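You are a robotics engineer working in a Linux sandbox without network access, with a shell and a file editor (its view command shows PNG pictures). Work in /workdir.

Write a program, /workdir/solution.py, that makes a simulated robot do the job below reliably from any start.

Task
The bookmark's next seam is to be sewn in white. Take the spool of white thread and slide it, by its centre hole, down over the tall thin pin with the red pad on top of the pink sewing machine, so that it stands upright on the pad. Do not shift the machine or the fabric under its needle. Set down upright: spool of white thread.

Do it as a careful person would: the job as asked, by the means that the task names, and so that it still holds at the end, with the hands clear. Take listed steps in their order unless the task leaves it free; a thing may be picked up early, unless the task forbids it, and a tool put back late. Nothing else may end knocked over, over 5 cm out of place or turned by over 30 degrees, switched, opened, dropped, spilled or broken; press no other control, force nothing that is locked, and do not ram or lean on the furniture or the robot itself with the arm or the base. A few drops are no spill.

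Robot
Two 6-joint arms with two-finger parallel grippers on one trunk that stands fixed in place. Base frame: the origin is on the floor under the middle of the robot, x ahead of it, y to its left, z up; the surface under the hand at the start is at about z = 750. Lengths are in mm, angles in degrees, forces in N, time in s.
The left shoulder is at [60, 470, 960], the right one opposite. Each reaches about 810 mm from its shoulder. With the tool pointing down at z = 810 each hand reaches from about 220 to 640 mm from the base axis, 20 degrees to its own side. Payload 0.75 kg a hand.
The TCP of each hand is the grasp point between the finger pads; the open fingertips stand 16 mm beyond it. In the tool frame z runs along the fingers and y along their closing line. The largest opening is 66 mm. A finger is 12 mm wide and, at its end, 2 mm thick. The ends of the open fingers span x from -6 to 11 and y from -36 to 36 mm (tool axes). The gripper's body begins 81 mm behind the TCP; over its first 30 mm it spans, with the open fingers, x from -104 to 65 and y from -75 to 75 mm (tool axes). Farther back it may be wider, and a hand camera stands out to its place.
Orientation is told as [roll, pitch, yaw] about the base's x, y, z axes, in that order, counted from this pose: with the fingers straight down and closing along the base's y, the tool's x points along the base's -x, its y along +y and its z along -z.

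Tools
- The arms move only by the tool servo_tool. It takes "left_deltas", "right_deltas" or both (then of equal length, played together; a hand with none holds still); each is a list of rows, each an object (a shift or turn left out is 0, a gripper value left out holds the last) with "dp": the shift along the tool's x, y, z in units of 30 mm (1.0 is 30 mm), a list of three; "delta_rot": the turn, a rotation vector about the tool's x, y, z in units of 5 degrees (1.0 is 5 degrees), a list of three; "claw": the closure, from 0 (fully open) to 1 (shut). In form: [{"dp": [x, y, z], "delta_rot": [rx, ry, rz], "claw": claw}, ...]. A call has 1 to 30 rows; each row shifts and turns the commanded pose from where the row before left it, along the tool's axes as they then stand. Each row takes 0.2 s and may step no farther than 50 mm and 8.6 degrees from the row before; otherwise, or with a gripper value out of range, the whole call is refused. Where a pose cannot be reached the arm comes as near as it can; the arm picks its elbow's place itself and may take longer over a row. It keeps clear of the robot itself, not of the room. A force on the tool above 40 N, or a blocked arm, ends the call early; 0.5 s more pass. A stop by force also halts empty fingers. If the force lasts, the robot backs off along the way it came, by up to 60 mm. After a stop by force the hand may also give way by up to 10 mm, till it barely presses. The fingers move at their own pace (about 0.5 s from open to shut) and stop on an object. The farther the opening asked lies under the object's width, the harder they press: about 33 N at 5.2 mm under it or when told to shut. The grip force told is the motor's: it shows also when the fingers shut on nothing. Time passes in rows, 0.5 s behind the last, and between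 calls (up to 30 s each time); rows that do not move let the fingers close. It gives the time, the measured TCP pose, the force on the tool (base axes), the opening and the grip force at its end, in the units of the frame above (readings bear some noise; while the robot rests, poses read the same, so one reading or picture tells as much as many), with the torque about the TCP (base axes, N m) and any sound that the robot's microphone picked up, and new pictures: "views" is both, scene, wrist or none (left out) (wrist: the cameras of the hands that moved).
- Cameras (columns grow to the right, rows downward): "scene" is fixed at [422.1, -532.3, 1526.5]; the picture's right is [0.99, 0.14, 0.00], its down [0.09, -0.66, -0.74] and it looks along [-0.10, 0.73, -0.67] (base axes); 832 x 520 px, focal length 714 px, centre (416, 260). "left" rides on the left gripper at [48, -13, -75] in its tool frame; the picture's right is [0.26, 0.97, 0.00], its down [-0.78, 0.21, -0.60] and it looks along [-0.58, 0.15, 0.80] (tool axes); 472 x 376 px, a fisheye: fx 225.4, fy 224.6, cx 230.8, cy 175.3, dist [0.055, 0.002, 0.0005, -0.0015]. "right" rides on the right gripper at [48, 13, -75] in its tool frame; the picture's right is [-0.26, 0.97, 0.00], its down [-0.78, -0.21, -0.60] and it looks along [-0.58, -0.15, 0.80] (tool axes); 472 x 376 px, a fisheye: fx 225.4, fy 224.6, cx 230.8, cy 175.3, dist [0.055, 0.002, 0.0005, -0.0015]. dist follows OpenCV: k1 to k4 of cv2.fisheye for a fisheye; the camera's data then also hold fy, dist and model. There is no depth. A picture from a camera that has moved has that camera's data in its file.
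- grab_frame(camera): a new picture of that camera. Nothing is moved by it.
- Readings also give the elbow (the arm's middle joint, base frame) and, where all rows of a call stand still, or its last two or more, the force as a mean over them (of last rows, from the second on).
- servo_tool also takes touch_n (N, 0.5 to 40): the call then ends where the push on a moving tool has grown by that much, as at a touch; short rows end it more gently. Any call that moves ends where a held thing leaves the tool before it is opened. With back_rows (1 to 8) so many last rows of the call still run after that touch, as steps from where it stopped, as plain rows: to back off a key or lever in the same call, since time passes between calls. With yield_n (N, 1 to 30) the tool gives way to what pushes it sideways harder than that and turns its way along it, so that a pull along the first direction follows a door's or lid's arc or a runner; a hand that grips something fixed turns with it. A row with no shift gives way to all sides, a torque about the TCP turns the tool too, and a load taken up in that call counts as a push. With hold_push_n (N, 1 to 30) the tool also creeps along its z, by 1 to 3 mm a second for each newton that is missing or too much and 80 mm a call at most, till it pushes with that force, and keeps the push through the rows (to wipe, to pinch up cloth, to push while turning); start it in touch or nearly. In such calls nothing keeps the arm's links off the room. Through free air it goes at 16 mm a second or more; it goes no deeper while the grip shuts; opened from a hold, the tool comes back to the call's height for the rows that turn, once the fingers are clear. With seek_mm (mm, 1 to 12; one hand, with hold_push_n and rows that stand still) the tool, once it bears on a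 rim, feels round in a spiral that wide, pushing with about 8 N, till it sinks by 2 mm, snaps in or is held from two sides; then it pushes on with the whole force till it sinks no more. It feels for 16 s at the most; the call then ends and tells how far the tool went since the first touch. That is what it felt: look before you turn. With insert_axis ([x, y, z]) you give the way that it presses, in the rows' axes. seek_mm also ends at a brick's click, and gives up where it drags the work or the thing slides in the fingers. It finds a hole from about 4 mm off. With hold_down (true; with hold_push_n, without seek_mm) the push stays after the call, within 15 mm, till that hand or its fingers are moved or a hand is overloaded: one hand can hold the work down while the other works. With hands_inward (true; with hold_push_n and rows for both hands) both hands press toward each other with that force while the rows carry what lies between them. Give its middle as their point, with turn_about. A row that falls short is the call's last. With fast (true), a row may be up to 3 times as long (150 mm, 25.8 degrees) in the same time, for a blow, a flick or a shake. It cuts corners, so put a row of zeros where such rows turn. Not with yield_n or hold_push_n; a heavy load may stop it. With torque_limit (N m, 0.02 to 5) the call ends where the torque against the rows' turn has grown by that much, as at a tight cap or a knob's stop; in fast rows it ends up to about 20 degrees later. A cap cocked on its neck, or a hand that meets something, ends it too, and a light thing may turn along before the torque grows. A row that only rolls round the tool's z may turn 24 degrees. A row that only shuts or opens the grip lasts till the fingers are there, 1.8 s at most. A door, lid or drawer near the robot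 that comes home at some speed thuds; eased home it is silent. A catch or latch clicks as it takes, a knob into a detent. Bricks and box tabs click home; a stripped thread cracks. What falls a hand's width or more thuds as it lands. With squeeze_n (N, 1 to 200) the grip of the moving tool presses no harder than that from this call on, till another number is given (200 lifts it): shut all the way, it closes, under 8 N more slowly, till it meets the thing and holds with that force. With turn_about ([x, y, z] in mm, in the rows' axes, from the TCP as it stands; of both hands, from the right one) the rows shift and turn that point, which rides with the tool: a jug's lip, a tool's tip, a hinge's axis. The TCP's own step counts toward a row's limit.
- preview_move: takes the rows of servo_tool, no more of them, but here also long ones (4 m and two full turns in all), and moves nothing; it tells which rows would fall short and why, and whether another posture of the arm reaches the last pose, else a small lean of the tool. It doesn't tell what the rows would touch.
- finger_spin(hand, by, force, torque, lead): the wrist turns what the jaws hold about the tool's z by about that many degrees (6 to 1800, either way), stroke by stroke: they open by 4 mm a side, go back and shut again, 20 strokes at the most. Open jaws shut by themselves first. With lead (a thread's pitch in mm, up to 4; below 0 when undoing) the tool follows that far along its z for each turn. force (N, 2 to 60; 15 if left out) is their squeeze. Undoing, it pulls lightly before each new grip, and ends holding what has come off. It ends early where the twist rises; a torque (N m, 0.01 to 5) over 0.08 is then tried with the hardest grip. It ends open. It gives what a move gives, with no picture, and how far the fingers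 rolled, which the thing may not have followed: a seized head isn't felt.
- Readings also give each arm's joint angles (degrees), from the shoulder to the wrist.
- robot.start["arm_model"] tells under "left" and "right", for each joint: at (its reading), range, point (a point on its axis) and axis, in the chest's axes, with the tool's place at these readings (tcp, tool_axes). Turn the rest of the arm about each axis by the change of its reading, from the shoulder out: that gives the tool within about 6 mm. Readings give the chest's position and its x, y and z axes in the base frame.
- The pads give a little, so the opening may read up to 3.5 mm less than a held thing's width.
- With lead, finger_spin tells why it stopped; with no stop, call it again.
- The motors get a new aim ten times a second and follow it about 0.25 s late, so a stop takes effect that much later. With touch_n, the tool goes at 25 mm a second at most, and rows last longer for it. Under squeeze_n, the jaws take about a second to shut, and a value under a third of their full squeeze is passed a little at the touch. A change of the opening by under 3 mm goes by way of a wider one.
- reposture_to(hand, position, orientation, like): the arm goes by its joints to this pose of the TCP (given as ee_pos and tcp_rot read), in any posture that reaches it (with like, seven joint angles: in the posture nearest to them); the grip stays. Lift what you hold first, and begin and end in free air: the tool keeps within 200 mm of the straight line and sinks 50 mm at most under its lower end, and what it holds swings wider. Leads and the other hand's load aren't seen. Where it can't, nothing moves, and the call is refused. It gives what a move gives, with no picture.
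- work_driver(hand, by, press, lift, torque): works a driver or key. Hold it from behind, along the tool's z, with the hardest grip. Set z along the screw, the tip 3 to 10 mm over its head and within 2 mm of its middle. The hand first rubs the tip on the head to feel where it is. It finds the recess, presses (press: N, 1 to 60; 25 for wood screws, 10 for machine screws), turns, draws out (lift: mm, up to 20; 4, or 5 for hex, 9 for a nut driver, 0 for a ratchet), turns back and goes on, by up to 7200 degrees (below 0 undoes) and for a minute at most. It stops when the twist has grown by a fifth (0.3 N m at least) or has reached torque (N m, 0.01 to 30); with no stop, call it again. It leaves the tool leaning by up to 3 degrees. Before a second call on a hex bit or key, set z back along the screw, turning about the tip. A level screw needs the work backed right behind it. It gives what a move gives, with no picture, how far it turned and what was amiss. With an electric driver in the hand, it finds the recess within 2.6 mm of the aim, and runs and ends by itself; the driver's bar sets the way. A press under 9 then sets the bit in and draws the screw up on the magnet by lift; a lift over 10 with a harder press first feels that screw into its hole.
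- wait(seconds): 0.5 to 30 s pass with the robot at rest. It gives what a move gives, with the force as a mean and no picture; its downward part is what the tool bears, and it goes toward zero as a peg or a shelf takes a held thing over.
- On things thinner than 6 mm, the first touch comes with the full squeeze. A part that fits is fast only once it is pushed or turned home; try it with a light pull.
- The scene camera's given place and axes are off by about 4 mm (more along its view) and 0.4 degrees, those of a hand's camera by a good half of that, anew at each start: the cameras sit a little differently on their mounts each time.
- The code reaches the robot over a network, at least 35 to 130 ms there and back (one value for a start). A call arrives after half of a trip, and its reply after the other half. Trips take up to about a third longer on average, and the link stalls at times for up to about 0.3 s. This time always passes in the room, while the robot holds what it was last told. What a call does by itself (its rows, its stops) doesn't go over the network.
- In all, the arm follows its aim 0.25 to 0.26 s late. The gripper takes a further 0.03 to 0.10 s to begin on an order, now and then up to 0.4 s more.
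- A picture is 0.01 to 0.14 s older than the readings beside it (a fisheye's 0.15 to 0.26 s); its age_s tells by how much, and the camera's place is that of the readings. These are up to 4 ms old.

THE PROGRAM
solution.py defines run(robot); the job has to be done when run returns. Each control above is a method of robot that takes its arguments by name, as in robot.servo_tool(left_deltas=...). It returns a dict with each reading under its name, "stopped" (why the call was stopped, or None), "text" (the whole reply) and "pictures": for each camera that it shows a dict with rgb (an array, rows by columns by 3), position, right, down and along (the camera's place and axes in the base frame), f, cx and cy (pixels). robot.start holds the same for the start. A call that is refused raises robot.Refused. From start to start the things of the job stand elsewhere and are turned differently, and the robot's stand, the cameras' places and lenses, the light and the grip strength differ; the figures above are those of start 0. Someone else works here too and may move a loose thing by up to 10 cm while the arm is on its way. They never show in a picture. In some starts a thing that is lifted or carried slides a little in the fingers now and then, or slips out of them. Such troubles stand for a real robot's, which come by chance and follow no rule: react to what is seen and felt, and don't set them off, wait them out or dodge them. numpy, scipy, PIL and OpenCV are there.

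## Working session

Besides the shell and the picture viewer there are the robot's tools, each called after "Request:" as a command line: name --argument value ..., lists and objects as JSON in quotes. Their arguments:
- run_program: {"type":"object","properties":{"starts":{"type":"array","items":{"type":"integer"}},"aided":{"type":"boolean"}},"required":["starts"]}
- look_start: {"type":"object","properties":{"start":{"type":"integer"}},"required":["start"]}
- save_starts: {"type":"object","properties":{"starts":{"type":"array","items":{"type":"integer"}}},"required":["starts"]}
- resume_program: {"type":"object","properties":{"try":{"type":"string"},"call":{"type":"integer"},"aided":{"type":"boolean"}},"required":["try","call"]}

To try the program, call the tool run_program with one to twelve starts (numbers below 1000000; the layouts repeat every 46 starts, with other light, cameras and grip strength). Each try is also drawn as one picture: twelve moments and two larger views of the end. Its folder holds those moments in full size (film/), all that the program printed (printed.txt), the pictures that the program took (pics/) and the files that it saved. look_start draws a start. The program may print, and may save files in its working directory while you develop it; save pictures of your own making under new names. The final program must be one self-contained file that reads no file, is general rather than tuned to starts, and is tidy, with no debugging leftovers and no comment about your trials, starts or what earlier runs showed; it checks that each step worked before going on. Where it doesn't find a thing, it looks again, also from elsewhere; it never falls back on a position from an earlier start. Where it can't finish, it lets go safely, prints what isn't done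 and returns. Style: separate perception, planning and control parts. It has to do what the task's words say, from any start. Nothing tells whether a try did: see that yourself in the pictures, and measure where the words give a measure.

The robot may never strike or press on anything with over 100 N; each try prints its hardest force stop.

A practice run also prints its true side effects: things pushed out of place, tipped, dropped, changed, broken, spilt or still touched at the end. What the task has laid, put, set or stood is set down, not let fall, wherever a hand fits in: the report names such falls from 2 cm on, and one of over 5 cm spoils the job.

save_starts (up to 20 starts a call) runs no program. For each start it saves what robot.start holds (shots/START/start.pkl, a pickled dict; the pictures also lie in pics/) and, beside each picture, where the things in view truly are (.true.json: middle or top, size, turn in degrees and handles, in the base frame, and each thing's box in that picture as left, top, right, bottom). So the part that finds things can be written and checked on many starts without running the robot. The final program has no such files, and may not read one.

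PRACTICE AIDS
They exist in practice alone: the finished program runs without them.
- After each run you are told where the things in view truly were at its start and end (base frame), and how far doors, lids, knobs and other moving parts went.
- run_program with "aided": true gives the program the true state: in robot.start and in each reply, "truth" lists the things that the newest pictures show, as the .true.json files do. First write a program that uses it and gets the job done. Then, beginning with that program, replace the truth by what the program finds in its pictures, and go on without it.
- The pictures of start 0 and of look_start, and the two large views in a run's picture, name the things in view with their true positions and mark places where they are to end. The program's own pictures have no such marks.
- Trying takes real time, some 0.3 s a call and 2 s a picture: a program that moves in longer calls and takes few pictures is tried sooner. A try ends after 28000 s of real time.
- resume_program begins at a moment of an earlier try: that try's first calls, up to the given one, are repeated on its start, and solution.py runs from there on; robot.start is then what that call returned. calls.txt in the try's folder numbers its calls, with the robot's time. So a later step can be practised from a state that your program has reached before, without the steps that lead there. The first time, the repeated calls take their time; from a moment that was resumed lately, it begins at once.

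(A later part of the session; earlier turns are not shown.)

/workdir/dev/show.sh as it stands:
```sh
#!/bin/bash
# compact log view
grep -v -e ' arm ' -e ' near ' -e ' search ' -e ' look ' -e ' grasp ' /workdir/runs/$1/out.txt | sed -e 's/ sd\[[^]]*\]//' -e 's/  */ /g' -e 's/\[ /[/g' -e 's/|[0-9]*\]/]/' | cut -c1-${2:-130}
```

Request:
run_program --starts '[8,10,12,14,15,16,26,27,30,33]' --aided true

```text
start 8: the program ran to its end; ended at 123 s after 94 calls; force stops 0; side effects: none; picture: runs/013_start8/film.png
truly, at the start (base frame, mm): spool of white thread middle [288.0, -108.0, 771.0], turned -180.0 degrees; spool pin top [472.0, 60.0, 969.0], turned -90.0 degrees; spindle cap middle [417.0, 51.0, 925.0], turned -90.0 degrees; thread tension knob middle [416.0, 100.0, 924.0], turned to 135.0 degrees (shut 0.0, open 270.0); top thread bobbin middle [425.0, 51.0, 924.0], turned -90.0 degrees; bobbin winder spindle middle [472.0, 18.0, 974.0], turned to -0.0 degrees (shut 0.0, open 360.0); sewing light button middle [435.0, 8.0, 930.0], slid to -0.0 (shut 0.0, open 2.0); handwheel middle [466.0, -43.0, 908.0], turned to -0.0 degrees (shut 0.0, open 360.0); start and stop button middle [421.0, 0.0, 854.0], slid to -0.0 (shut 0.0, open 2.0); sewing machine middle [464.0, 79.0, 879.0], turned -90.0 degrees; bobbin cover middle [434.0, 130.0, 802.0], slid to 0.0 (shut 0.0, open 34.0); presser foot middle [475.0, 129.0, 820.0], slid to 0.5 (shut 0.0, open 7.0); lint brush middle [391.0, -116.0, 754.0], turned -82.0 degrees; dotted fabric piece middle [461.0, 164.0, 802.0], its own corners [[417.0, 205.0, 795.0], [417.0, 123.0, 804.0], [505.0, 123.0, 804.0], [504.0, 204.0, 790.0]], 96% lying open; fabric offcut middle [575.0, -202.0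, 750.0], its own corners [[548.0, -180.0, 750.0], [561.0, -229.0, 750.0], [601.0, -225.0, 750.0], [589.0, -176.0, 750.0]], 100% lying open
truly, at the end (base frame, mm): spool of white thread middle [472.0, 60.0, 990.0], turned -179.0 degrees; spool pin top [472.0, 60.0, 969.0], turned -90.0 degrees; thread take-up lever middle [438.0, 117.0, 941.0], turned to 0.4 degrees (shut 0.0, open 60.0); thread tension knob middle [416.0, 100.0, 924.0], turned to 135.0 degrees (shut 0.0, open 270.0); spindle cap middle [417.0, 51.0, 925.0], turned -90.0 degrees; top thread bobbin middle [425.0, 51.0, 924.0], turned -90.0 degrees; needle bar middle [470.0, 129.0, 854.0], slid to 0.5 (shut 0.0, open 15.0); checked cotton middle [495.0, -425.0, 764.0], its own corners [[412.0, -322.0, 768.0], [409.0, -516.0, 763.0], [566.0, -523.0, 763.0], [569.0, -329.0, 764.0]], 100% lying open; yellow-headed pin middle [458.0, 170.0, 805.0], turned -89.0 degrees; wool pressing mat middle [490.0, -420.0, 756.0], turned -90.0 degrees; dotted fabric piece middle [461.0, 164.0, 802.0], its own corners [[417.0, 205.0, 795.0], [417.0, 123.0, 804.0], [505.0, 123.0, 804.0], [504.0, 204.0, 790.0]], 96% lying open; floral fabric piece middle [462.0, 165.0, 800.0], its own corners [[418.0, 204.0, 788.0], [418.0, 124.0, 803.0], [506.0, 124.0, 803.0], [506.0, 205.0, 789.0]], 98% lying open; bobbin winder spindle middle [472.0, 18.0, 974.0], turned to -0.0 degrees (shut 0.0, open 360.0); handwheel middle [466.0, -43.0, 908.0], turned to -0.0 degrees (shut 0.0, open 360.0); presser foot middle [475.0, 129.0, 820.0], slid to 0.5 (shut 0.0, open 7.0); bobbin cover middle [435.0, 130.0, 802.0], slid to 0.0 (shut 0.0, open 34.0)
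truly, parts that move: thread tension knob turns from 0 (shut) to 270 (open) degrees: 135 at the start, 135 to 135 on the way, 135 at the end; bobbin winder spindle turns from 0 (shut) to 360 (open) degrees: -0 at the start, -0 to -0 on the way, -0 at the end; sewing light button slides from 0 (shut) to 2 (open) mm: -0 at the start, -0 to -0 on the way, -0 at the end; handwheel turns from 0 (shut) to 360 (open) degrees: -0 at the start, -0 to -0 on the way, -0 at the end; start and stop button slides from 0 (shut) to 2 (open) mm: -0 at the start, -0 to -0 on the way, -0 at the end; bobbin cover slides from 0 (shut) to 34 (open) mm: 0 at the start, 0 to 0 on the way, 0 at the end; presser foot slides from 0 (shut) to 7 (open) mm: 0.5 at the start, 0.5 to 0.5 on the way, 0.5 at the end; needle bar slides from 0 (shut) to 15 (open) mm: 0.1 at the start, 0.1 to 0.5 on the way, 0.5 at the end
Trying again: the spool is no longer where it was
Done: the spool of white thread stands on the pad, over the pin.

start 10: the program ran to its end; ended at 180 s after 137 calls; force stops 0; side effects: none; picture: runs/013_start10/film.png
truly, at the start (base frame, mm): spool of white thread middle [384.0, -145.0, 771.0], turned 116.0 degrees; spool pin top [572.0, 60.0, 969.0], turned -90.0 degrees; spindle cap middle [517.0, 51.0, 925.0], turned -90.0 degrees; thread tension knob middle [516.0, 100.0, 924.0], turned to 135.0 degrees (shut 0.0, open 270.0); top thread bobbin middle [525.0, 51.0, 924.0], turned -90.0 degrees; sewing light button middle [535.0, 8.0, 930.0], slid to -0.0 (shut 0.0, open 2.0); bobbin winder spindle middle [572.0, 18.0, 974.0], turned to -0.0 degrees (shut 0.0, open 360.0); speed switch middle [528.0, -1.0, 905.0], slid to 0.0 (shut 0.0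, open 10.0); start and stop button middle [521.0, 0.0, 854.0], slid to -0.0 (shut 0.0, open 2.0); handwheel middle [566.0, -43.0, 908.0], turned to -0.0 degrees (shut 0.0, open 360.0); sewing machine middle [564.0, 79.0, 879.0], turned -90.0 degrees; bobbin cover middle [535.0, 130.0, 802.0], slid to 0.0 (shut 0.0, open 34.0); presser foot middle [575.0, 129.0, 820.0], slid to 0.5 (shut 0.0, open 7.0); dotted fabric piece middle [561.0, 164.0, 802.0], its own corners [[517.0, 205.0, 795.0], [517.0, 123.0, 804.0], [605.0, 123.0, 804.0], [605.0, 204.0, 790.0]], 96% lying open; lint brush middle [491.0, -116.0, 754.0], turned -82.0 degrees
truly, at the end (base frame, mm): spool of white thread middle [572.0, 60.0, 990.0], turned -84.0 degrees; spool pin top [572.0, 60.0, 969.0], turned -90.0 degrees; thread take-up lever middle [538.0, 117.0, 942.0], turned to 0.1 degrees (shut 0.0, open 60.0); thread tension knob middle [516.0, 100.0, 924.0], turned to 135.0 degrees (shut 0.0, open 270.0); spindle cap middle [517.0, 51.0, 925.0], turned -90.0 degrees; top thread bobbin middle [525.0, 51.0, 924.0], turned -90.0 degrees; dotted fabric piece middle [561.0, 164.0, 802.0], its own corners [[517.0, 205.0, 795.0], [517.0, 123.0, 804.0], [605.0, 123.0, 804.0], [604.0, 204.0, 790.0]], 97% lying open
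truly, parts that move: thread tension knob turns from 0 (shut) to 270 (open) degrees: 135 at the start, 135 to 135 on the way, 135 at the end; sewing light button slides from 0 (shut) to 2 (open) mm: -0 at the start, -0 to -0 on the way, -0 at the end; bobbin winder spindle turns from 0 (shut) to 360 (open) degrees: -0 at the start, -0 to -0 on the way, 0 at the end; speed switch slides from 0 (shut) to 10 (open) mm: 0 at the start, 0 to 0 on the way, 0 at the end; start and stop button slides from 0 (shut) to 2 (open) mm: -0 at the start, -0 to -0 on the way, -0 at the end; handwheel turns from 0 (shut) to 360 (open) degrees: -0 at the start, -0 to -0 on the way, 0 at the end; bobbin cover slides from 0 (shut) to 34 (open) mm: 0 at the start, 0 to 0 on the way, 0 at the end; presser foot slides from 0 (shut) to 7 (open) mm: 0.5 at the start, 0.5 to 0.6 on the way, 0.6 at the end
Trying again: the spool is no longer where it was
Done: the spool of white thread stands on the pad, over the pin.

start 12: the program ran to its end; ended at 142 s after 102 calls; force stops 0; side effects: none; picture: runs/013_start12/film.png
truly, at the start (base frame, mm): spool of white thread middle [300.0, -171.0, 771.0], turned -73.0 degrees; spool pin top [522.0, 10.0, 969.0], turned -90.0 degrees; thread tension knob middle [466.0, 50.0, 924.0], turned to 135.0 degrees (shut 0.0, open 270.0); spindle cap middle [467.0, 1.0, 925.0], turned -90.0 degrees; top thread bobbin middle [475.0, 1.0, 924.0], turned -90.0 degrees; bobbin winder spindle middle [522.0, -32.0, 974.0], turned to -0.0 degrees (shut 0.0, open 360.0); handwheel middle [516.0, -93.0, 908.0], turned to -0.0 degrees (shut 0.0, open 360.0); bobbin cover middle [485.0, 80.0, 802.0], slid to 0.0 (shut 0.0, open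 34.0); sewing machine middle [514.0, 29.0, 879.0], turned -90.0 degrees; lint brush middle [441.0, -166.0, 754.0], turned -82.0 degrees; presser foot middle [525.0, 79.0, 820.0], slid to 0.5 (shut 0.0, open 7.0); dotted fabric piece middle [511.0, 114.0, 802.0], its own corners [[467.0, 155.0, 795.0], [467.0, 73.0, 804.0], [555.0, 73.0, 804.0], [555.0, 154.0, 790.0]], 96% lying open
truly, at the end (base frame, mm): spool of white thread middle [522.0, 10.0, 990.0], turned -32.0 degrees; spool pin top [522.0, 10.0, 969.0], turned -90.0 degrees; thread take-up lever middle [488.0, 67.0, 941.0], turned to 0.3 degrees (shut 0.0, open 60.0); handwheel middle [516.0, -93.0, 908.0], turned to 0.0 degrees (shut 0.0, open 360.0); thread tension knob middle [466.0, 50.0, 924.0], turned to 135.0 degrees (shut 0.0, open 270.0); sewing light button middle [485.0, -42.0, 930.0], slid to -0.0 (shut 0.0, open 2.0); speed switch middle [479.0, -51.0, 905.0], slid to 0.0 (shut 0.0, open 10.0); bobbin winder spindle middle [522.0, -32.0, 974.0], turned to 0.0 degrees (shut 0.0, open 360.0); checked cotton middle [545.0, -475.0, 764.0], its own corners [[462.0, -372.0, 768.0], [459.0, -566.0, 763.0], [616.0, -573.0, 763.0], [619.0, -379.0, 764.0]], 100% lying open; wool pressing mat middle [540.0, -470.0, 756.0], turned -90.0 degrees; lint brush middle [441.0, -166.0, 754.0], turned -82.0 degrees; needle bar middle [520.0, 79.0, 854.0], slid to 0.1 (shut 0.0, open 15.0); spindle cap middle [467.0, 1.0, 925.0], turned -90.0 degrees; start and stop button middle [472.0, -50.0, 854.0], slid to -0.0 (shut 0.0, open 2.0); top thread bobbin middle [475.0, 1.0, 924.0], turned -90.0 degrees; pin dish middle [580.0, 380.0, 756.0], turned -90.0 degrees
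truly, parts that move: thread tension knob turns from 0 (shut) to 270 (open) degrees: 135 at the start, 135 to 135 on the way, 135 at the end; bobbin winder spindle turns from 0 (shut) to 360 (open) degrees: -0 at the start, -0 to -0 on the way, 0 at the end; handwheel turns from 0 (shut) to 360 (open) degrees: -0 at the start, -0 to -0 on the way, 0 at the end; bobbin cover slides from 0 (shut) to 34 (open) mm: 0 at the start, 0 to 0 on the way, 0 at the end; presser foot slides from 0 (shut) to 7 (open) mm: 0.5 at the start, 0.5 to 0.5 on the way, 0.5 at the end; start and stop button slides from 0 (shut) to 2 (open) mm: -0 at the start, -0 to -0 on the way, -0 at the end; thread take-up lever turns from 0 (shut) to 60 (open) degrees: 0 at the start, 0 to 0.4 on the way, 0.3 at the end; sewing light button slides from 0 (shut) to 2 (open) mm: -0 at the start, -0 to -0 on the way, -0 at the end
Trying again: the spool has slid in the fingers
Done: the spool of white thread stands on the pad, over the pin.

start 14: the program ran to its end; ended at 103 s after 84 calls; force stops 0; side effects: none; picture: runs/013_start14/film.png
truly, at the start (base frame, mm): spool of white thread middle [399.0, -30.0, 771.0], turned 175.0 degrees; spool pin top [572.0, 10.0, 969.0], turned -90.0 degrees; spindle cap middle [517.0, 1.0, 925.0], turned -90.0 degrees; bobbin winder spindle middle [572.0, -32.0, 974.0], turned to -0.0 degrees (shut 0.0, open 360.0); top thread bobbin middle [525.0, 1.0, 924.0], turned -90.0 degrees; handwheel middle [566.0, -93.0, 908.0], turned to -0.0 degrees (shut 0.0, open 360.0); thread tension knob middle [516.0, 50.0, 924.0], turned to 135.0 degrees (shut 0.0, open 270.0); lint brush middle [491.0, -166.0, 754.0], turned -82.0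 degrees; sewing machine middle [564.0, 29.0, 879.0], turned -90.0 degrees; needle bar middle [570.0, 79.0, 854.0], slid to 0.1 (shut 0.0, open 15.0); bobbin cover middle [535.0, 80.0, 802.0], slid to 0.0 (shut 0.0, open 34.0); presser foot lever middle [608.0, 77.0, 859.0], turned to -0.0 degrees (shut 0.0, open 75.0); presser foot middle [575.0, 79.0, 820.0], slid to 0.5 (shut 0.0, open 7.0); dotted fabric piece middle [561.0, 114.0, 802.0], its own corners [[517.0, 155.0, 795.0], [517.0, 73.0, 804.0], [605.0, 73.0, 804.0], [605.0, 154.0, 790.0]], 96% lying open
truly, at the end (base frame, mm): spool of white thread middle [573.0, 10.0, 990.0], turned -168.0 degrees; spool pin top [572.0, 10.0, 969.0], turned -90.0 degrees; thread take-up lever middle [538.0, 67.0, 941.0], turned to 0.4 degrees (shut 0.0, open 60.0); thread tension knob middle [516.0, 50.0, 924.0], turned to 135.0 degrees (shut 0.0, open 270.0); handwheel middle [566.0, -93.0, 908.0], turned to 0.0 degrees (shut 0.0, open 360.0); sewing light button middle [535.0, -42.0, 930.0], slid to -0.0 (shut 0.0, open 2.0); speed switch middle [528.0, -51.0, 905.0], slid to 0.0 (shut 0.0, open 10.0); bobbin winder spindle middle [572.0, -32.0, 974.0], turned to 0.0 degrees (shut 0.0, open 360.0)
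truly, parts that move: bobbin winder spindle turns from 0 (shut) to 360 (open) degrees: -0 at the start, -0 to -0 on the way, 0 at the end; handwheel turns from 0 (shut) to 360 (open) degrees: -0 at the start, -0 to -0 on the way, 0 at the end; thread tension knob turns from 0 (shut) to 270 (open) degrees: 135 at the start, 135 to 135 on the way, 135 at the end; needle bar slides from 0 (shut) to 15 (open) mm: 0.1 at the start, 0.1 to 0.5 on the way, 0.5 at the end; bobbin cover slides from 0 (shut) to 34 (open) mm: 0 at the start, 0 to 0 on the way, 0 at the end; presser foot lever turns from 0 (shut) to 75 (open) degrees: -0 at the start, -0 to -0 on the way, -0 at the end; presser foot slides from 0 (shut) to 7 (open) mm: 0.5 at the start, 0.5 to 0.5 on the way, 0.5 at the end; start and stop button slides from 0 (shut) to 2 (open) mm: -0 at the start, -0 to -0 on the way, -0 at the end
Done: the spool of white thread stands on the pad, over the pin.

start 15: the program ran to its end; ended at 106 s after 76 calls; force stops 0; side effects: none; picture: runs/013_start15/film.png
truly, at the start (base frame, mm): spool of white thread middle [323.0, -141.0, 771.0], turned 163.0 degrees; spool pin top [522.0, 10.0, 969.0], turned -90.0 degrees; thread tension knob middle [466.0, 50.0, 924.0], turned to 135.0 degrees (shut 0.0, open 270.0); spindle cap middle [467.0, 1.0, 925.0], turned -90.0 degrees; top thread bobbin middle [475.0, 1.0, 924.0], turned -90.0 degrees; sewing light button middle [485.0, -42.0, 930.0], slid to -0.0 (shut 0.0, open 2.0); bobbin winder spindle middle [522.0, -32.0, 974.0], turned to -0.0 degrees (shut 0.0, open 360.0); speed switch middle [478.0, -51.0, 905.0], slid to 0.0 (shut 0.0, open 10.0); handwheel middle [516.0, -93.0,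 908.0], turned to -0.0 degrees (shut 0.0, open 360.0); start and stop button middle [471.0, -50.0, 854.0], slid to -0.0 (shut 0.0, open 2.0); bobbin cover middle [485.0, 80.0, 802.0], slid to 0.0 (shut 0.0, open 34.0); sewing machine middle [514.0, 29.0, 879.0], turned -90.0 degrees; presser foot lever middle [558.0, 77.0, 859.0], turned to -0.0 degrees (shut 0.0, open 75.0); presser foot middle [525.0, 79.0, 820.0], slid to 0.5 (shut 0.0, open 7.0); dotted fabric piece middle [511.0, 114.0, 802.0], its own corners [[467.0, 155.0, 795.0], [467.0, 73.0, 804.0], [555.0, 73.0, 804.0], [555.0, 154.0, 790.0]], 96% lying open; floral fabric piece middle [512.0, 115.0, 800.0], its own corners [[468.0, 154.0, 788.0], [468.0, 74.0, 803.0], [556.0, 74.0, 803.0], [556.0, 154.0, 789.0]], 98% lying open
truly, at the end (base frame, mm): spool of white thread middle [522.0, 10.0, 990.0], turned -178.0 degrees; spool pin top [522.0, 10.0, 969.0], turned -90.0 degrees; handwheel middle [516.0, -93.0, 908.0], turned to 0.0 degrees (shut 0.0, open 360.0); thread take-up lever middle [488.0, 67.0, 942.0], turned to 0.1 degrees (shut 0.0, open 60.0); sewing light button middle [485.0, -42.0, 930.0], slid to -0.0 (shut 0.0, open 2.0); speed switch middle [478.0, -51.0, 905.0], slid to 0.0 (shut 0.0, open 10.0); thread tension knob middle [466.0, 50.0, 924.0], turned to 135.0 degrees (shut 0.0, open 270.0); bobbin winder spindle middle [522.0, -32.0, 974.0], turned to 0.0 degrees (shut 0.0, open 360.0); lint brush middle [441.0, -166.0, 754.0], turned -82.0 degrees; spindle cap middle [467.0, 1.0, 925.0], turned -90.0 degrees; start and stop button middle [471.0, -50.0, 854.0], slid to -0.0 (shut 0.0, open 2.0); top thread bobbin middle [475.0, 1.0, 924.0], turned -90.0 degrees; checked cotton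 middle [545.0, -475.0, 764.0], its own corners [[462.0, -372.0, 768.0], [459.0, -566.0, 763.0], [616.0, -573.0, 763.0], [619.0, -379.0, 764.0]], 100% lying open; pin dish middle [580.0, 380.0, 756.0], turned -90.0 degrees; wool pressing mat middle [540.0, -470.0, 756.0], turned -90.0 degrees
truly, parts that move: thread tension knob turns from 0 (shut) to 270 (open) degrees: 135 at the start, 135 to 135 on the way, 135 at the end; sewing light button slides from 0 (shut) to 2 (open) mm: -0 at the start, -0 to -0 on the way, -0 at the end; bobbin winder spindle turns from 0 (shut) to 360 (open) degrees: -0 at the start, -0 to -0 on the way, 0 at the end; speed switch slides from 0 (shut) to 10 (open) mm: 0 at the start, 0 to 0 on the way, 0 at the end; handwheel turns from 0 (shut) to 360 (open) degrees: -0 at the start, -0 to -0 on the way, 0 at the end; start and stop button slides from 0 (shut) to 2 (open) mm: -0 at the start, -0 to -0 on the way, -0 at the end; bobbin cover slides from 0 (shut) to 34 (open) mm: 0 at the start, 0 to 0 on the way, 0 at the end; presser foot lever turns from 0 (shut) to 75 (open) degrees: -0 at the start, -0 to -0 on the way, -0 at the end
Done: the spool of white thread stands on the pad, over the pin.

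start 16: the program ran to its end; ended at 103 s after 82 calls; force stops 0; side effects: none; picture: runs/013_start16/film.png
truly, at the start (base frame, mm): spool of white thread middle [369.0, 52.0, 771.0], turned -50.0 degrees; spool pin top [522.0, 110.0, 969.0], turned -90.0 degrees; thread tension knob middle [466.0, 150.0, 924.0], turned to 135.0 degrees (shut 0.0, open 270.0); spindle cap middle [467.0, 101.0, 925.0], turned -90.0 degrees; top thread bobbin middle [475.0, 101.0, 924.0], turned -90.0 degrees; sewing light button middle [485.0, 58.0, 930.0], slid to -0.0 (shut 0.0, open 2.0); speed switch middle [478.0, 49.0, 905.0], slid to 0.0 (shut 0.0, open 10.0); bobbin winder spindle middle [522.0, 68.0, 974.0], turned to -0.0 degrees (shut 0.0, open 360.0); handwheel middle [516.0, 7.0, 908.0], turned to -0.0 degrees (shut 0.0, open 360.0); start and stop button middle [471.0, 50.0, 854.0], slid to -0.0 (shut 0.0, open 2.0); bobbin cover middle [485.0, 180.0, 802.0], slid to 0.0 (shut 0.0, open 34.0); sewing machine middle [514.0, 129.0, 879.0], turned -90.0 degrees; presser foot lever middle [558.0, 177.0, 859.0], turned to -0.0 degrees (shut 0.0, open 75.0); presser foot middle [525.0, 179.0, 820.0], slid to 0.5 (shut 0.0, open 7.0); dotted fabric piece middle [511.0, 214.0, 802.0], its own corners [[467.0, 255.0, 795.0], [467.0, 173.0, 804.0], [555.0, 173.0, 804.0], [555.0, 254.0, 790.0]], 96% lying open; lint brush middle [441.0, -66.0, 754.0], turned -82.0 degrees
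truly, at the end (base frame, mm): spool of white thread middle [522.0, 109.0, 990.0], turned -29.0 degrees; spool pin top [522.0, 110.0, 969.0], turned -90.0 degrees; thread take-up lever middle [488.0, 167.0, 941.0], turned to 0.4 degrees (shut 0.0, open 60.0); thread tension knob middle [466.0, 150.0, 924.0], turned to 135.0 degrees (shut 0.0, open 270.0); spindle cap middle [467.0, 101.0, 925.0], turned -90.0 degrees; top thread bobbin middle [475.0, 101.0, 924.0], turned -90.0 degrees; bobbin winder spindle middle [522.0, 68.0, 974.0], turned to -0.0 degrees (shut 0.0, open 360.0); sewing light button middle [485.0, 58.0, 930.0], slid to -0.0 (shut 0.0, open 2.0); presser foot lever middle [558.0, 177.0, 859.0], turned to -0.0 degrees (shut 0.0, open 75.0); dotted fabric piece middle [511.0, 214.0, 802.0], its own corners [[467.0, 255.0, 795.0], [467.0, 173.0, 804.0], [555.0, 173.0, 804.0], [555.0, 254.0, 790.0]], 96% lying open; floral fabric piece middle [512.0, 215.0, 800.0], its own corners [[468.0, 254.0, 788.0], [468.0, 174.0, 803.0], [556.0, 174.0, 803.0], [556.0, 254.0, 788.0]], 98% lying open; bobbin cover middle [485.0, 180.0, 802.0], slid to -0.0 (shut 0.0, open 34.0); presser foot middle [525.0, 179.0, 820.0], slid to 0.5 (shut 0.0, open 7.0); speed switch middle [478.0, 49.0, 905.0], slid to 0.0 (shut 0.0, open 10.0); sewing machine middle [514.0, 129.0, 879.0], turned -90.0 degrees; start and stop button middle [471.0, 50.0, 854.0], slid to -0.0 (shut 0.0, open 2.0)
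truly, parts that move: thread tension knob turns from 0 (shut) to 270 (open) degrees: 135 at the start, 135 to 135 on the way, 135 at the end; sewing light button slides from 0 (shut) to 2 (open) mm: -0 at the start, -0 to -0 on the way, -0 at the end; speed switch slides from 0 (shut) to 10 (open) mm: 0 at the start, 0 to 0 on the way, 0 at the end; bobbin winder spindle turns from 0 (shut) to 360 (open) degrees: -0 at the start, -0 to -0 on the way, -0 at the end; handwheel turns from 0 (shut) to 360 (open) degrees: -0 at the start, -0 to -0 on the way, -0 at the end; start and stop button slides from 0 (shut) to 2 (open) mm: -0 at the start, -0 to -0 on the way, -0 at the end; bobbin cover slides from 0 (shut) to 34 (open) mm: 0 at the start, 0 to 0 on the way, -0 at the end; presser foot lever turns from 0 (shut) to 75 (open) degrees: -0 at the start, -0 to -0 on the way, -0 at the end
Done: the spool of white thread stands on the pad, over the pin.

start 26: the program ran to its end; ended at 182 s after 140 calls; force stops 0; side effects: none; picture: runs/013_start26/film.png
truly, at the start (base frame, mm): spool of white thread middle [311.0, 36.0, 771.0], turned 111.0 degrees; spool pin top [522.0, 60.0, 969.0], turned -90.0 degrees; thread tension knob middle [466.0, 100.0, 924.0], turned to 135.0 degrees (shut 0.0, open 270.0); spindle cap middle [467.0, 51.0, 925.0], turned -90.0 degrees; top thread bobbin middle [475.0, 51.0, 924.0], turned -90.0 degrees; sewing light button middle [485.0, 8.0, 930.0], slid to -0.0 (shut 0.0, open 2.0); bobbin winder spindle middle [522.0, 18.0, 974.0], turned to -0.0 degrees (shut 0.0, open 360.0); handwheel middle [516.0, -43.0, 908.0], turned to -0.0 degrees (shut 0.0, open 360.0); start and stop button middle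 [471.0, 0.0, 854.0], slid to -0.0 (shut 0.0, open 2.0); sewing machine middle [514.0, 79.0, 879.0], turned -90.0 degrees; bobbin cover middle [484.0, 130.0, 802.0], slid to 0.0 (shut 0.0, open 34.0); presser foot lever middle [558.0, 127.0, 859.0], turned to -0.0 degrees (shut 0.0, open 75.0); presser foot middle [525.0, 129.0, 820.0], slid to 0.5 (shut 0.0, open 7.0); dotted fabric piece middle [511.0, 164.0, 802.0], its own corners [[467.0, 205.0, 795.0], [467.0, 123.0, 804.0], [555.0, 123.0, 804.0], [554.0, 204.0, 790.0]], 96% lying open; lint brush middle [441.0, -116.0, 754.0], turned -82.0 degrees; floral fabric piece middle [512.0, 165.0, 800.0], its own corners [[468.0, 204.0, 788.0], [468.0, 124.0, 803.0], [556.0, 124.0, 803.0], [556.0, 205.0, 789.0]], 98% lying open
truly, at the end (base frame, mm): spool of white thread middle [523.0, 60.0, 990.0], turned -115.0 degrees; spool pin top [522.0, 60.0, 969.0], turned -90.0 degrees; thread take-up lever middle [488.0, 117.0, 942.0], turned to 0.2 degrees (shut 0.0, open 60.0); thread tension knob middle [466.0, 100.0, 924.0], turned to 135.0 degrees (shut 0.0, open 270.0); spindle cap middle [467.0, 51.0, 925.0], turned -90.0 degrees; top thread bobbin middle [475.0, 51.0, 924.0], turned -90.0 degrees; dotted fabric piece middle [511.0, 164.0, 802.0], its own corners [[467.0, 205.0, 794.0], [467.0, 123.0, 804.0], [555.0, 123.0, 804.0], [554.0, 204.0, 790.0]], 99% lying open; floral fabric piece middle [512.0, 165.0, 800.0], its own corners [[468.0, 204.0, 788.0], [468.0, 124.0, 803.0], [556.0, 124.0, 803.0], [556.0, 204.0, 788.0]], 98% lying open; checked cotton middle [545.0, -425.0, 764.0], its own corners [[462.0, -322.0, 768.0], [459.0, -516.0, 763.0], [616.0, -523.0, 763.0], [619.0, -329.0, 764.0]], 100% lying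 open; presser foot lever middle [558.0, 128.0, 859.0], turned to -0.0 degrees (shut 0.0, open 75.0); wool pressing mat middle [540.0, -420.0, 756.0], turned -90.0 degrees; bobbin winder spindle middle [522.0, 18.0, 974.0], turned to -0.0 degrees (shut 0.0, open 360.0); bobbin cover middle [485.0, 130.0, 802.0], slid to -0.0 (shut 0.0, open 34.0); presser foot middle [525.0, 129.0, 820.0], slid to 0.5 (shut 0.0, open 7.0); handwheel middle [516.0, -43.0, 908.0], turned to -0.0 degrees (shut 0.0, open 360.0); sewing light button middle [485.0, 8.0, 930.0], slid to -0.0 (shut 0.0, open 2.0)
truly, parts that move: thread tension knob turns from 0 (shut) to 270 (open) degrees: 135 at the start, 135 to 135 on the way, 135 at the end; sewing light button slides from 0 (shut) to 2 (open) mm: -0 at the start, -0 to -0 on the way, -0 at the end; bobbin winder spindle turns from 0 (shut) to 360 (open) degrees: -0 at the start, -0 to -0 on the way, -0 at the end; handwheel turns from 0 (shut) to 360 (open) degrees: -0 at the start, -0 to -0 on the way, -0 at the end; start and stop button slides from 0 (shut) to 2 (open) mm: -0 at the start, -0 to -0 on the way, -0 at the end; bobbin cover slides from 0 (shut) to 34 (open) mm: 0 at the start, 0 to 0 on the way, -0 at the end; presser foot lever turns from 0 (shut) to 75 (open) degrees: -0 at the start, -0 to -0 on the way, -0 at the end; presser foot slides from 0 (shut) to 7 (open) mm: 0.5 at the start, 0.5 to 0.5 on the way, 0.5 at the end
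Trying again: the spool is no longer where it was
Done: the spool of white thread stands on the pad, over the pin.

start 27: the program ran to its end; ended at 107 s after 87 calls; force stops 0; side effects: none; picture: runs/013_start27/film.png
truly, at the start (base frame, mm): spool of white thread middle [236.0, -52.0, 771.0], turned -94.0 degrees; spool pin top [522.0, 60.0, 969.0], turned -90.0 degrees; thread tension knob middle [466.0, 100.0, 924.0], turned to 135.0 degrees (shut 0.0, open 270.0); spindle cap middle [467.0, 51.0, 925.0], turned -90.0 degrees; top thread bobbin middle [475.0, 51.0, 924.0], turned -90.0 degrees; sewing light button middle [485.0, 8.0, 930.0], slid to -0.0 (shut 0.0, open 2.0); bobbin winder spindle middle [522.0, 18.0, 974.0], turned to -0.0 degrees (shut 0.0, open 360.0); handwheel middle [516.0, -43.0, 908.0], turned to -0.0 degrees (shut 0.0, open 360.0); start and stop button middle [471.0, 0.0, 854.0], slid to -0.0 (shut 0.0, open 2.0); sewing machine middle [514.0, 79.0, 879.0], turned -90.0 degrees; lint brush middle [441.0, -116.0, 754.0], turned -82.0 degrees; bobbin cover middle [484.0, 130.0, 802.0], slid to 0.0 (shut 0.0, open 34.0); presser foot middle [525.0, 129.0, 820.0], slid to 0.5 (shut 0.0, open 7.0); dotted fabric piece middle [511.0, 164.0, 802.0], its own corners [[467.0, 205.0, 795.0], [467.0, 123.0, 804.0], [555.0, 123.0, 804.0], [554.0, 204.0, 790.0]], 96% lying open
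truly, at the end (base frame, mm): spool of white thread middle [522.0, 60.0, 990.0], turned 1.0 degrees; spool pin top [522.0, 60.0, 969.0], turned -90.0 degrees; thread take-up lever middle [488.0, 117.0, 942.0], turned to 0.1 degrees (shut 0.0, open 60.0); thread tension knob middle [466.0, 100.0, 924.0], turned to 135.0 degrees (shut 0.0, open 270.0); spindle cap middle [467.0, 51.0, 925.0], turned -90.0 degrees; top thread bobbin middle [475.0, 51.0, 924.0], turned -90.0 degrees; checked cotton middle [545.0, -425.0, 764.0], its own corners [[462.0, -322.0, 768.0], [459.0, -516.0, 763.0], [616.0, -523.0, 763.0], [619.0, -329.0, 764.0]], 100% lying open; dotted fabric piece middle [511.0, 164.0, 802.0], its own corners [[467.0, 205.0, 795.0], [467.0, 123.0, 804.0], [555.0, 123.0, 804.0], [554.0, 204.0, 790.0]], 97% lying open; floral fabric piece middle [512.0, 165.0, 800.0], its own corners [[468.0, 204.0, 789.0], [468.0, 124.0, 803.0], [556.0, 124.0, 803.0], [556.0, 204.0, 788.0]], 98% lying open; wool pressing mat middle [540.0, -420.0, 756.0], turned -90.0 degrees; bobbin winder spindle middle [522.0, 18.0, 974.0], turned to 0.0 degrees (shut 0.0, open 360.0); bobbin cover middle [485.0, 130.0, 802.0], slid to 0.0 (shut 0.0, open 34.0); presser foot middle [525.0, 129.0, 820.0], slid to 0.5 (shut 0.0, open 7.0); handwheel middle [516.0, -43.0, 908.0], turned to 0.0 degrees (shut 0.0, open 360.0); sewing light button middle [485.0, 8.0, 930.0], slid to -0.0 (shut 0.0, open 2.0)
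truly, parts that move: thread tension knob turns from 0 (shut) to 270 (open) degrees: 135 at the start, 135 to 135 on the way, 135 at the end; sewing light button slides from 0 (shut) to 2 (open) mm: -0 at the start, -0 to -0 on the way, -0 at the end; bobbin winder spindle turns from 0 (shut) to 360 (open) degrees: -0 at the start, -0 to -0 on the way, 0 at the end; handwheel turns from 0 (shut) to 360 (open) degrees: -0 at the start, -0 to -0 on the way, 0 at the end; start and stop button slides from 0 (shut) to 2 (open) mm: -0 at the start, -0 to -0 on the way, -0 at the end; bobbin cover slides from 0 (shut) to 34 (open) mm: 0 at the start, 0 to 0 on the way, 0 at the end; presser foot slides from 0 (shut) to 7 (open) mm: 0.5 at the start, 0.5 to 0.5 on the way, 0.5 at the end; thread take-up lever turns from 0 (shut) to 60 (open) degrees: 0 at the start, 0 to 0.4 on the way, 0.1 at the end
Done: the spool of white thread stands on the pad, over the pin.

start 30: the program ran to its end; ended at 114 s after 100 calls; force stops 0; side effects: none; picture: runs/013_start30/film.png
truly, at the start (base frame, mm): spool of white thread middle [346.0, -106.0, 771.0], turned -87.0 degrees; spool pin top [522.0, 110.0, 969.0], turned -90.0 degrees; spindle cap middle [467.0, 101.0, 925.0], turned -90.0 degrees; thread tension knob middle [466.0, 150.0, 924.0], turned to 135.0 degrees (shut 0.0, open 270.0); top thread bobbin middle [475.0, 101.0, 924.0], turned -90.0 degrees; sewing light button middle [485.0, 58.0, 930.0], slid to -0.0 (shut 0.0, open 2.0); bobbin winder spindle middle [522.0, 68.0, 974.0], turned to -0.0 degrees (shut 0.0, open 360.0); handwheel middle [516.0, 7.0, 908.0], turned to -0.0 degrees (shut 0.0, open 360.0); start and stop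 button middle [471.0, 50.0, 854.0], slid to -0.0 (shut 0.0, open 2.0); sewing machine middle [514.0, 129.0, 879.0], turned -90.0 degrees; bobbin cover middle [485.0, 180.0, 802.0], slid to 0.0 (shut 0.0, open 34.0); lint brush middle [441.0, -66.0, 754.0], turned -82.0 degrees; presser foot middle [525.0, 179.0, 820.0], slid to 0.5 (shut 0.0, open 7.0); dotted fabric piece middle [511.0, 214.0, 802.0], its own corners [[467.0, 255.0, 795.0], [467.0, 173.0, 804.0], [555.0, 173.0, 804.0], [555.0, 254.0, 790.0]], 96% lying open; floral fabric piece middle [512.0, 215.0, 800.0], its own corners [[468.0, 254.0, 788.0], [468.0, 174.0, 803.0], [556.0, 174.0, 803.0], [556.0, 254.0, 789.0]], 98% lying open
truly, at the end (base frame, mm): spool of white thread middle [523.0, 111.0, 990.0], turned -55.0 degrees; spool pin top [523.0, 111.0, 969.0], turned -89.0 degrees; thread take-up lever middle [489.0, 168.0, 941.0], turned to 0.3 degrees (shut 0.0, open 60.0); thread tension knob middle [467.0, 150.0, 924.0], turned to 135.0 degrees (shut 0.0, open 270.0); spindle cap middle [468.0, 101.0, 925.0], turned -89.0 degrees; top thread bobbin middle [476.0, 101.0, 924.0], turned -89.0 degrees; bobbin winder spindle middle [523.0, 69.0, 974.0], turned to 0.0 degrees (shut 0.0, open 360.0); sewing light button middle [486.0, 58.0, 930.0], slid to -0.0 (shut 0.0, open 2.0); dotted fabric piece middle [510.0, 215.0, 802.0], its own corners [[466.0, 255.0, 794.0], [467.0, 173.0, 804.0], [555.0, 174.0, 804.0], [554.0, 254.0, 790.0]], 99% lying open; floral fabric piece middle [512.0, 215.0, 800.0], its own corners [[467.0, 254.0, 788.0], [468.0, 174.0, 803.0], [556.0, 175.0, 803.0], [555.0, 255.0, 789.0]], 97% lying open; bobbin cover middle [485.0, 180.0, 802.0], slid to 0.0 (shut 0.0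, open 34.0); presser foot middle [526.0, 179.0, 820.0], slid to 0.5 (shut 0.0, open 7.0); speed switch middle [480.0, 49.0, 905.0], slid to 0.0 (shut 0.0, open 10.0); checked cotton middle [545.0, -375.0, 764.0], its own corners [[462.0, -272.0, 768.0], [459.0, -466.0, 763.0], [616.0, -473.0, 763.0], [619.0, -279.0, 764.0]], 100% lying open; wool pressing mat middle [540.0, -370.0, 756.0], turned -90.0 degrees; sewing machine middle [515.0, 129.0, 879.0], turned -89.0 degrees
truly, parts that move: thread tension knob turns from 0 (shut) to 270 (open) degrees: 135 at the start, 135 to 135 on the way, 135 at the end; sewing light button slides from 0 (shut) to 2 (open) mm: -0 at the start, -0 to -0 on the way, -0 at the end; bobbin winder spindle turns from 0 (shut) to 360 (open) degrees: -0 at the start, -0 to -0 on the way, 0 at the end; handwheel turns from 0 (shut) to 360 (open) degrees: -0 at the start, -0 to -0 on the way, 0 at the end; start and stop button slides from 0 (shut) to 2 (open) mm: -0 at the start, -0 to -0 on the way, -0 at the end; bobbin cover slides from 0 (shut) to 34 (open) mm: 0 at the start, 0 to 0 on the way, 0 at the end; presser foot slides from 0 (shut) to 7 (open) mm: 0.5 at the start, 0.5 to 0.6 on the way, 0.5 at the end; speed switch slides from 0 (shut) to 10 (open) mm: 0 at the start, 0 to 0 on the way, 0 at the end
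Done: the spool of white thread stands on the pad, over the pin.

start 33: the program ran to its end; ended at 103 s after 84 calls; force stops 0; side effects: none; picture: runs/013_start33/film.png
truly, at the start (base frame, mm): spool of white thread middle [305.0, -41.0, 771.0], turned 95.0 degrees; spool pin top [622.0, 60.0, 969.0], turned -90.0 degrees; thread tension knob middle [566.0, 100.0, 924.0], turned to 135.0 degrees (shut 0.0, open 270.0); spindle cap middle [567.0, 51.0, 925.0], turned -90.0 degrees; top thread bobbin middle [575.0, 51.0, 924.0], turned -90.0 degrees; sewing light button middle [585.0, 8.0, 930.0], slid to -0.0 (shut 0.0, open 2.0); speed switch middle [578.0, -1.0, 905.0], slid to 0.0 (shut 0.0, open 10.0); bobbin winder spindle middle [622.0, 18.0, 974.0], turned to -0.0 degrees (shut 0.0, open 360.0); start and stop button middle [571.0, 0.0, 854.0], slid to -0.0 (shut 0.0, open 2.0); handwheel middle [616.0, -43.0, 908.0], turned to -0.0 degrees (shut 0.0, open 360.0); bobbin cover middle [585.0, 130.0, 802.0], slid to 0.0 (shut 0.0, open 34.0); sewing machine middle [614.0, 79.0, 879.0], turned -90.0 degrees; lint brush middle [541.0, -116.0, 754.0], turned -82.0 degrees
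truly, at the end (base frame, mm): spool of white thread middle [623.0, 61.0, 990.0], turned 133.0 degrees; spool pin top [622.0, 60.0, 969.0], turned -90.0 degrees; thread take-up lever middle [588.0, 117.0, 941.0], turned to 0.3 degrees (shut 0.0, open 60.0); thread tension knob middle [566.0, 100.0, 924.0], turned to 135.0 degrees (shut 0.0, open 270.0); spindle cap middle [567.0, 51.0, 925.0], turned -90.0 degrees
truly, parts that move: thread tension knob turns from 0 (shut) to 270 (open) degrees: 135 at the start, 135 to 135 on the way, 135 at the end; sewing light button slides from 0 (shut) to 2 (open) mm: -0 at the start, -0 to -0 on the way, -0 at the end; speed switch slides from 0 (shut) to 10 (open) mm: 0 at the start, 0 to 0 on the way, 0 at the end; bobbin winder spindle turns from 0 (shut) to 360 (open) degrees: -0 at the start, -0 to -0 on the way, -0 at the end; start and stop button slides from 0 (shut) to 2 (open) mm: -0 at the start, -0 to -0 on the way, -0 at the end; handwheel turns from 0 (shut) to 360 (open) degrees: -0 at the start, -0 to -0 on the way, -0 at the end; bobbin cover slides from 0 (shut) to 34 (open) mm: 0 at the start, 0 to 0 on the way, 0 at the end; presser foot slides from 0 (shut) to 7 (open) mm: 0.5 at the start, 0.5 to 0.6 on the way, 0.5 at the end
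Done: the spool of white thread stands on the pad, over the pin.
```

```bash
cd /workdir; for d in runs/013_*; do echo "$d $(grep MACHINE $d/out.txt | head -1) -> $(grep MACHINE $d/out.txt | tail -1) $(tail -1 $d/out.txt)"; done; dev/show.sh 013_start30 150 | tail -n +1 | cut -c1-150 | tail -95
```

```text
runs/013_start10 MACHINE ([564.0, 79.0, 879.0], -90.0, 0) -> MACHINE ([564.0, 79.0, 879.0], -90.0, 0) real 223s cpu 21s
runs/013_start12 MACHINE ([514.0, 29.0, 879.0], -90.0, 0) -> MACHINE ([514.0, 29.0, 879.0], -90.0, 0) real 188s cpu 22s
runs/013_start14 MACHINE ([564.0, 29.0, 879.0], -90.0, 0) -> MACHINE ([564.0, 29.0, 879.0], -90.0, 0) real 142s cpu 13s
runs/013_start15 MACHINE ([514.0, 29.0, 879.0], -90.0, 0) -> MACHINE ([514.0, 29.0, 879.0], -90.0, 0) real 149s cpu 21s
runs/013_start16 MACHINE ([514.0, 129.0, 879.0], -90.0, 0) -> MACHINE ([514.0, 129.0, 879.0], -90.0, 0) real 135s cpu 13s
runs/013_start26 MACHINE ([514.0, 79.0, 879.0], -90.0, 0) -> MACHINE ([514.0, 79.0, 879.0], -90.0, 0) real 234s cpu 24s
runs/013_start27 MACHINE ([514.0, 79.0, 879.0], -90.0, 0) -> MACHINE ([514.0, 79.0, 879.0], -90.0, 0) real 151s cpu 15s
runs/013_start30 MACHINE ([514.0, 129.0, 879.0], -90.0, 0) -> MACHINE ([515.0, 129.0, 879.0], -89.0, 0) real 160s cpu 13s
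runs/013_start33 MACHINE ([614.0, 79.0, 879.0], -90.0, 0) -> MACHINE ([614.0, 79.0, 879.0], -90.0, 0) real 147s cpu 14s
runs/013_start8 MACHINE ([464.0, 79.0, 879.0], -90.0, 0) -> MACHINE ([464.0, 79.0, 879.0], -90.0, 0) real 155s cpu 16s
[18] held [345.03 -102.74 792.88] lean[1.2 0.92] spool.q=0.65 grip=[18.62 -2.5 15.03] lean=49.52 TRUE ([345.0, -106.0, 809.0], 2)
[21] held [482.82 137.7 1033.05] lean[1.01 -0.07] spool.q=0.55 grip=[18.61 -2.51 15.31] lean=50.55 TRUE ([486.0, 135.0, 1051.0], 4)
[23] held [482.73 138.65 1033.28] lean[1.25 0.06] spool.q=0.53 grip=[18.87 -1.81 14.67] lean=50.66 TRUE ([486.0, 136.0, 1052.0], 4)
[25] hand [-39.68 25.76 22.33] lean[-2.01 -4.01] pin.q=0.64 spool.q=0.53
[25] watch [-38.18 25.15 22.61] lean[-9.57 1.44] pin.q=0.41 spool.q=0.42 chi=14.68
[25] scene
[25] fused [-38.38 25. 22.58] lean[-8.65 0.09] TRUE ([486.0, 136.0, 1052.0], 4)
[27] held [519.86 114.38 1026.85] lean[3.62 3.92] spool.q=0.63 grip=[18.64 -2.17 15.35] lean=50.43 TRUE ([523.0, 113.0, 1045.0], 1)
[29] hand [0.54 3.49 15.55] lean[2.34 0.16] pin.q=0.59 spool.q=0.63
[29] watch [2.45 1.71 15.57] lean[3.37 1.65] pin.q=0.43 spool.q=0.53 chi=3.72
[29] scene
[29] fused [2.77 2.21 15.32] lean[2.16 0.35] TRUE ([524.0, 113.0, 1045.0], 1)
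[29] lean error e=[6.99 -3.2 ] wanted=[-4.83 3.55]
[31] held [513.12 113.65 1032.97] lean[-3.59 7.19] spool.q=0.62 grip=[18.73 -2.63 15.18] lean=50.80 TRUE ([514.0, 112.0, 1051.0], 8)
[33] hand [-9.58 1.55 23.54] lean[-6.79 2.68] pin.q=0.45 spool.q=0.62
[33] watch [-5.09 -2.56 21.67] lean[-7.34 2.61] pin.q=0.42 spool.q=0.56 chi=6.69
[33] scene [0.87 -2.87 16.68] lean[-8.82 4.57] pin.q=0.41 spool.q=0.30 chi=14.52
[33] fused [-4.15 -1.06 21.76] lean[-7. 3.34] TRUE ([514.0, 112.0, 1051.0], 8)
[33] lean error e=[-1.34 -0.97] wanted=[-5.66 4.32]
[34] steer off=[-4.48 -2.17 22.68] load=-0.50
[35] steer off=[-2.8 -0.39 22.58] load=0.00
[36] steer off=[-0.96 0.23 22.38] load=0.00
[37] steer off=[-0.03 -0.2 20.69] load=0.00
[38] steer off=[0.88 0.82 16.86] load=-0.53
[39] steer off=[-0.41 0.43 13.86] load=-0.06
[40] steer off=[0.08 0.3 11.14] load=-0.58
[41] steer off=[0.02 0.25 8.53] load=-0.11
[42] steer off=[-1.36 -0.89 3.81] load=-1.63
[43] steer off=[0.35 0.46 4.6 ] load=-1.63
[44] held [518.05 115.24 1015.93] lean[-2.85 6.28] spool.q=0.60 grip=[18.46 -2.33 15.35] lean=50.88 TRUE ([519.0, 113.0, 1034.0], 7)
[46] hand [-2.13 2.25 4.39] lean[-5.61 2.08] pin.q=0.56 spool.q=0.60
[46] watch [-1.29 0.41 4.08] lean[-6.12 2.55] pin.q=0.44 spool.q=0.56 chi=0.69
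[46] scene
[46] fused [-0.54 1.31 4.02] lean[-6.17 2.41] TRUE ([519.0, 113.0, 1034.0], 7)
[46] lean error e=[-2.59 -0.3 ] wanted=[-3.59 2.71]
[47] steer off=[-0.31 1.06 2.11] load=-2.35
[48] steer off=[-0.2 1.26 2.11] load=-2.35
[49] steer off=[-1.1 -1.27 3.05] load=-2.35
[50] steer off=[0.51 0.64 2.93] load=-2.35
[51] steer off=[0.74 0.42 3.04] load=-1.07
[52] steer off=[0.41 0.31 0.42] load=-1.78
[53] steer off=[0.4 0.2 0.32] load=-0.50
[54] steer off=[-0.78 -1.36 -0.37] load=-0.22
[55] steer off=[-0.21 -0.36 -0.57] load=-0.22
[56] steer off=[-0.13 -0.72 -2.08] load=-0.94
[57] steer off=[-0.62 -0.03 -3.2 ] load=0.34
[58] steer off=[-0.52 -0.03 -3.3 ] load=1.63
[59] steer off=[-0.09 -0.28 -4.8 ] load=0.91
[60] steer off=[-0.09 -0.58 -5.6 ] load=1.19
[61] steer off=[0.26 -0.58 -7.3 ] load=0.47
[62] held [519.09 113.46 1004.55] lean[-2.03 5.98] spool.q=0.62 grip=[18.43 -2.09 15.48] lean=50.80 TRUE ([520.0, 112.0, 1022.0], 7)
[64] hand [-1.26 0.4 -6.68] lean[-4.73 1.25] pin.q=0.62 spool.q=0.62
[64] watch [-0.11 -0.47 -7.25] lean[-5.69 1.2 ] pin.q=0.50 spool.q=0.50 chi=0.81
[64] scene
[64] fused [-0.02 -0.34 -7.22] lean[-5.32 1.56] TRUE ([520.0, 112.0, 1022.0], 7)
[66] steer off=[0.26 -0.35 -8.33] load=0.76
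[67] steer off=[0.18 -0.4 -9.84] load=1.04
[68] steer off=[0.05 -0.28 -10.14] load=2.32
[69] steer off=[0.3 -0.17 -11.74] load=1.60
[70] steer off=[0.45 -0.09 -12.54] load=1.88
[71] steer off=[0.44 -0.34 -13.55] load=2.16
[72] steer off=[0.5 -0.52 -14.45] load=2.44
[73] steer off=[0.74 -0.42 -16.35] load=1.72
[74] steer off=[0.79 -0.45 -16.85] load=3.00
[75] steer off=[-0.52 -0.55 -18.46] load=3.28
[76] held [518.79 113.19 993.39] lean[-2.68 5.95] spool.q=0.59 grip=[18.24 -2.02 15.59] lean=48.92 TRUE ([520.0, 111.0, 1011.0], 6)
[78] hand [0.79 -0.03 -18.98] lean[-5.23 2.35] pin.q=0.61 spool.q=0.59
[78] watch [-0.08 -2.09 -18.39] lean[-5.85 1.91] pin.q=0.65 spool.q=0.51 chi=0.60
[78] scene
[78] fused [1.43 -0.43 -18.92] lean[-5.42 2.38] TRUE ([520.0, 111.0, 1011.0], 6)
[79] steer off=[1.53 -0.43 -19.42] load=4.56
[80] steer off=[2.06 -0.35 -20.22] load=4.84
MACHINE ([513.0, 130.0, 880.0], -90.0, 1)
[81] steer off=[0.83 0.94 -24.66] load=4.12
MACHINE ([514.0, 129.0, 879.0], -89.0, 1)
[82] steer off=[1.1 0.41 -27.57] load=1.40
[83] steer off=[1.54 0.19 -28.37] load=1.69
MACHINE ([514.0, 129.0, 879.0], -89.0, 0)
[84] steer off=[1.8 0.39 -30.17] load=1.97
[85] steer off=[2.03 0.28 -32.89] load=0.25
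[86] steer off=[2.08 0.48 -33.79] load=0.53
MACHINE ([514.0, 129.0, 879.0], -89.0, 1)
[87] steer off=[0.92 0.4 -36.41] load=-0.19
[88] steer off=[1.06 0.27 -38.01] load=1.28
[89] steer off=[1.01 0.07 -39.31] load=0.56
MACHINE ([514.0, 129.0, 879.0], -89.0, 0)
[90] steer off=[1.38 -0.01 -40.11] load=0.84
[91] steer off=[2.12 0.13 -40.31] load=1.13
MACHINE ([515.0, 129.0, 879.0], -89.0, 0)
[92] steer off=[2.31 0.01 -40.3 ] load=2.41
[93] steer off=[2.64 -0.12 -40.6 ] load=2.69
[94] held [519.45 113.62 972.13] lean[1.18 2.78] spool.q=0.53 grip=[18.23 -2.27 14.93] lean=51.91 TRUE ([522.0, 111.0, 990.0], 2)
[94] down [2.08 0. -40.18] lean[-1.54 -0.78] load=2.69
[98] on pad [519.01 112.81 972.6 ] lean[0.96 4.21] spool.q=0.58 miss=1.18 red=0.04
real 160s cpu 13s
```

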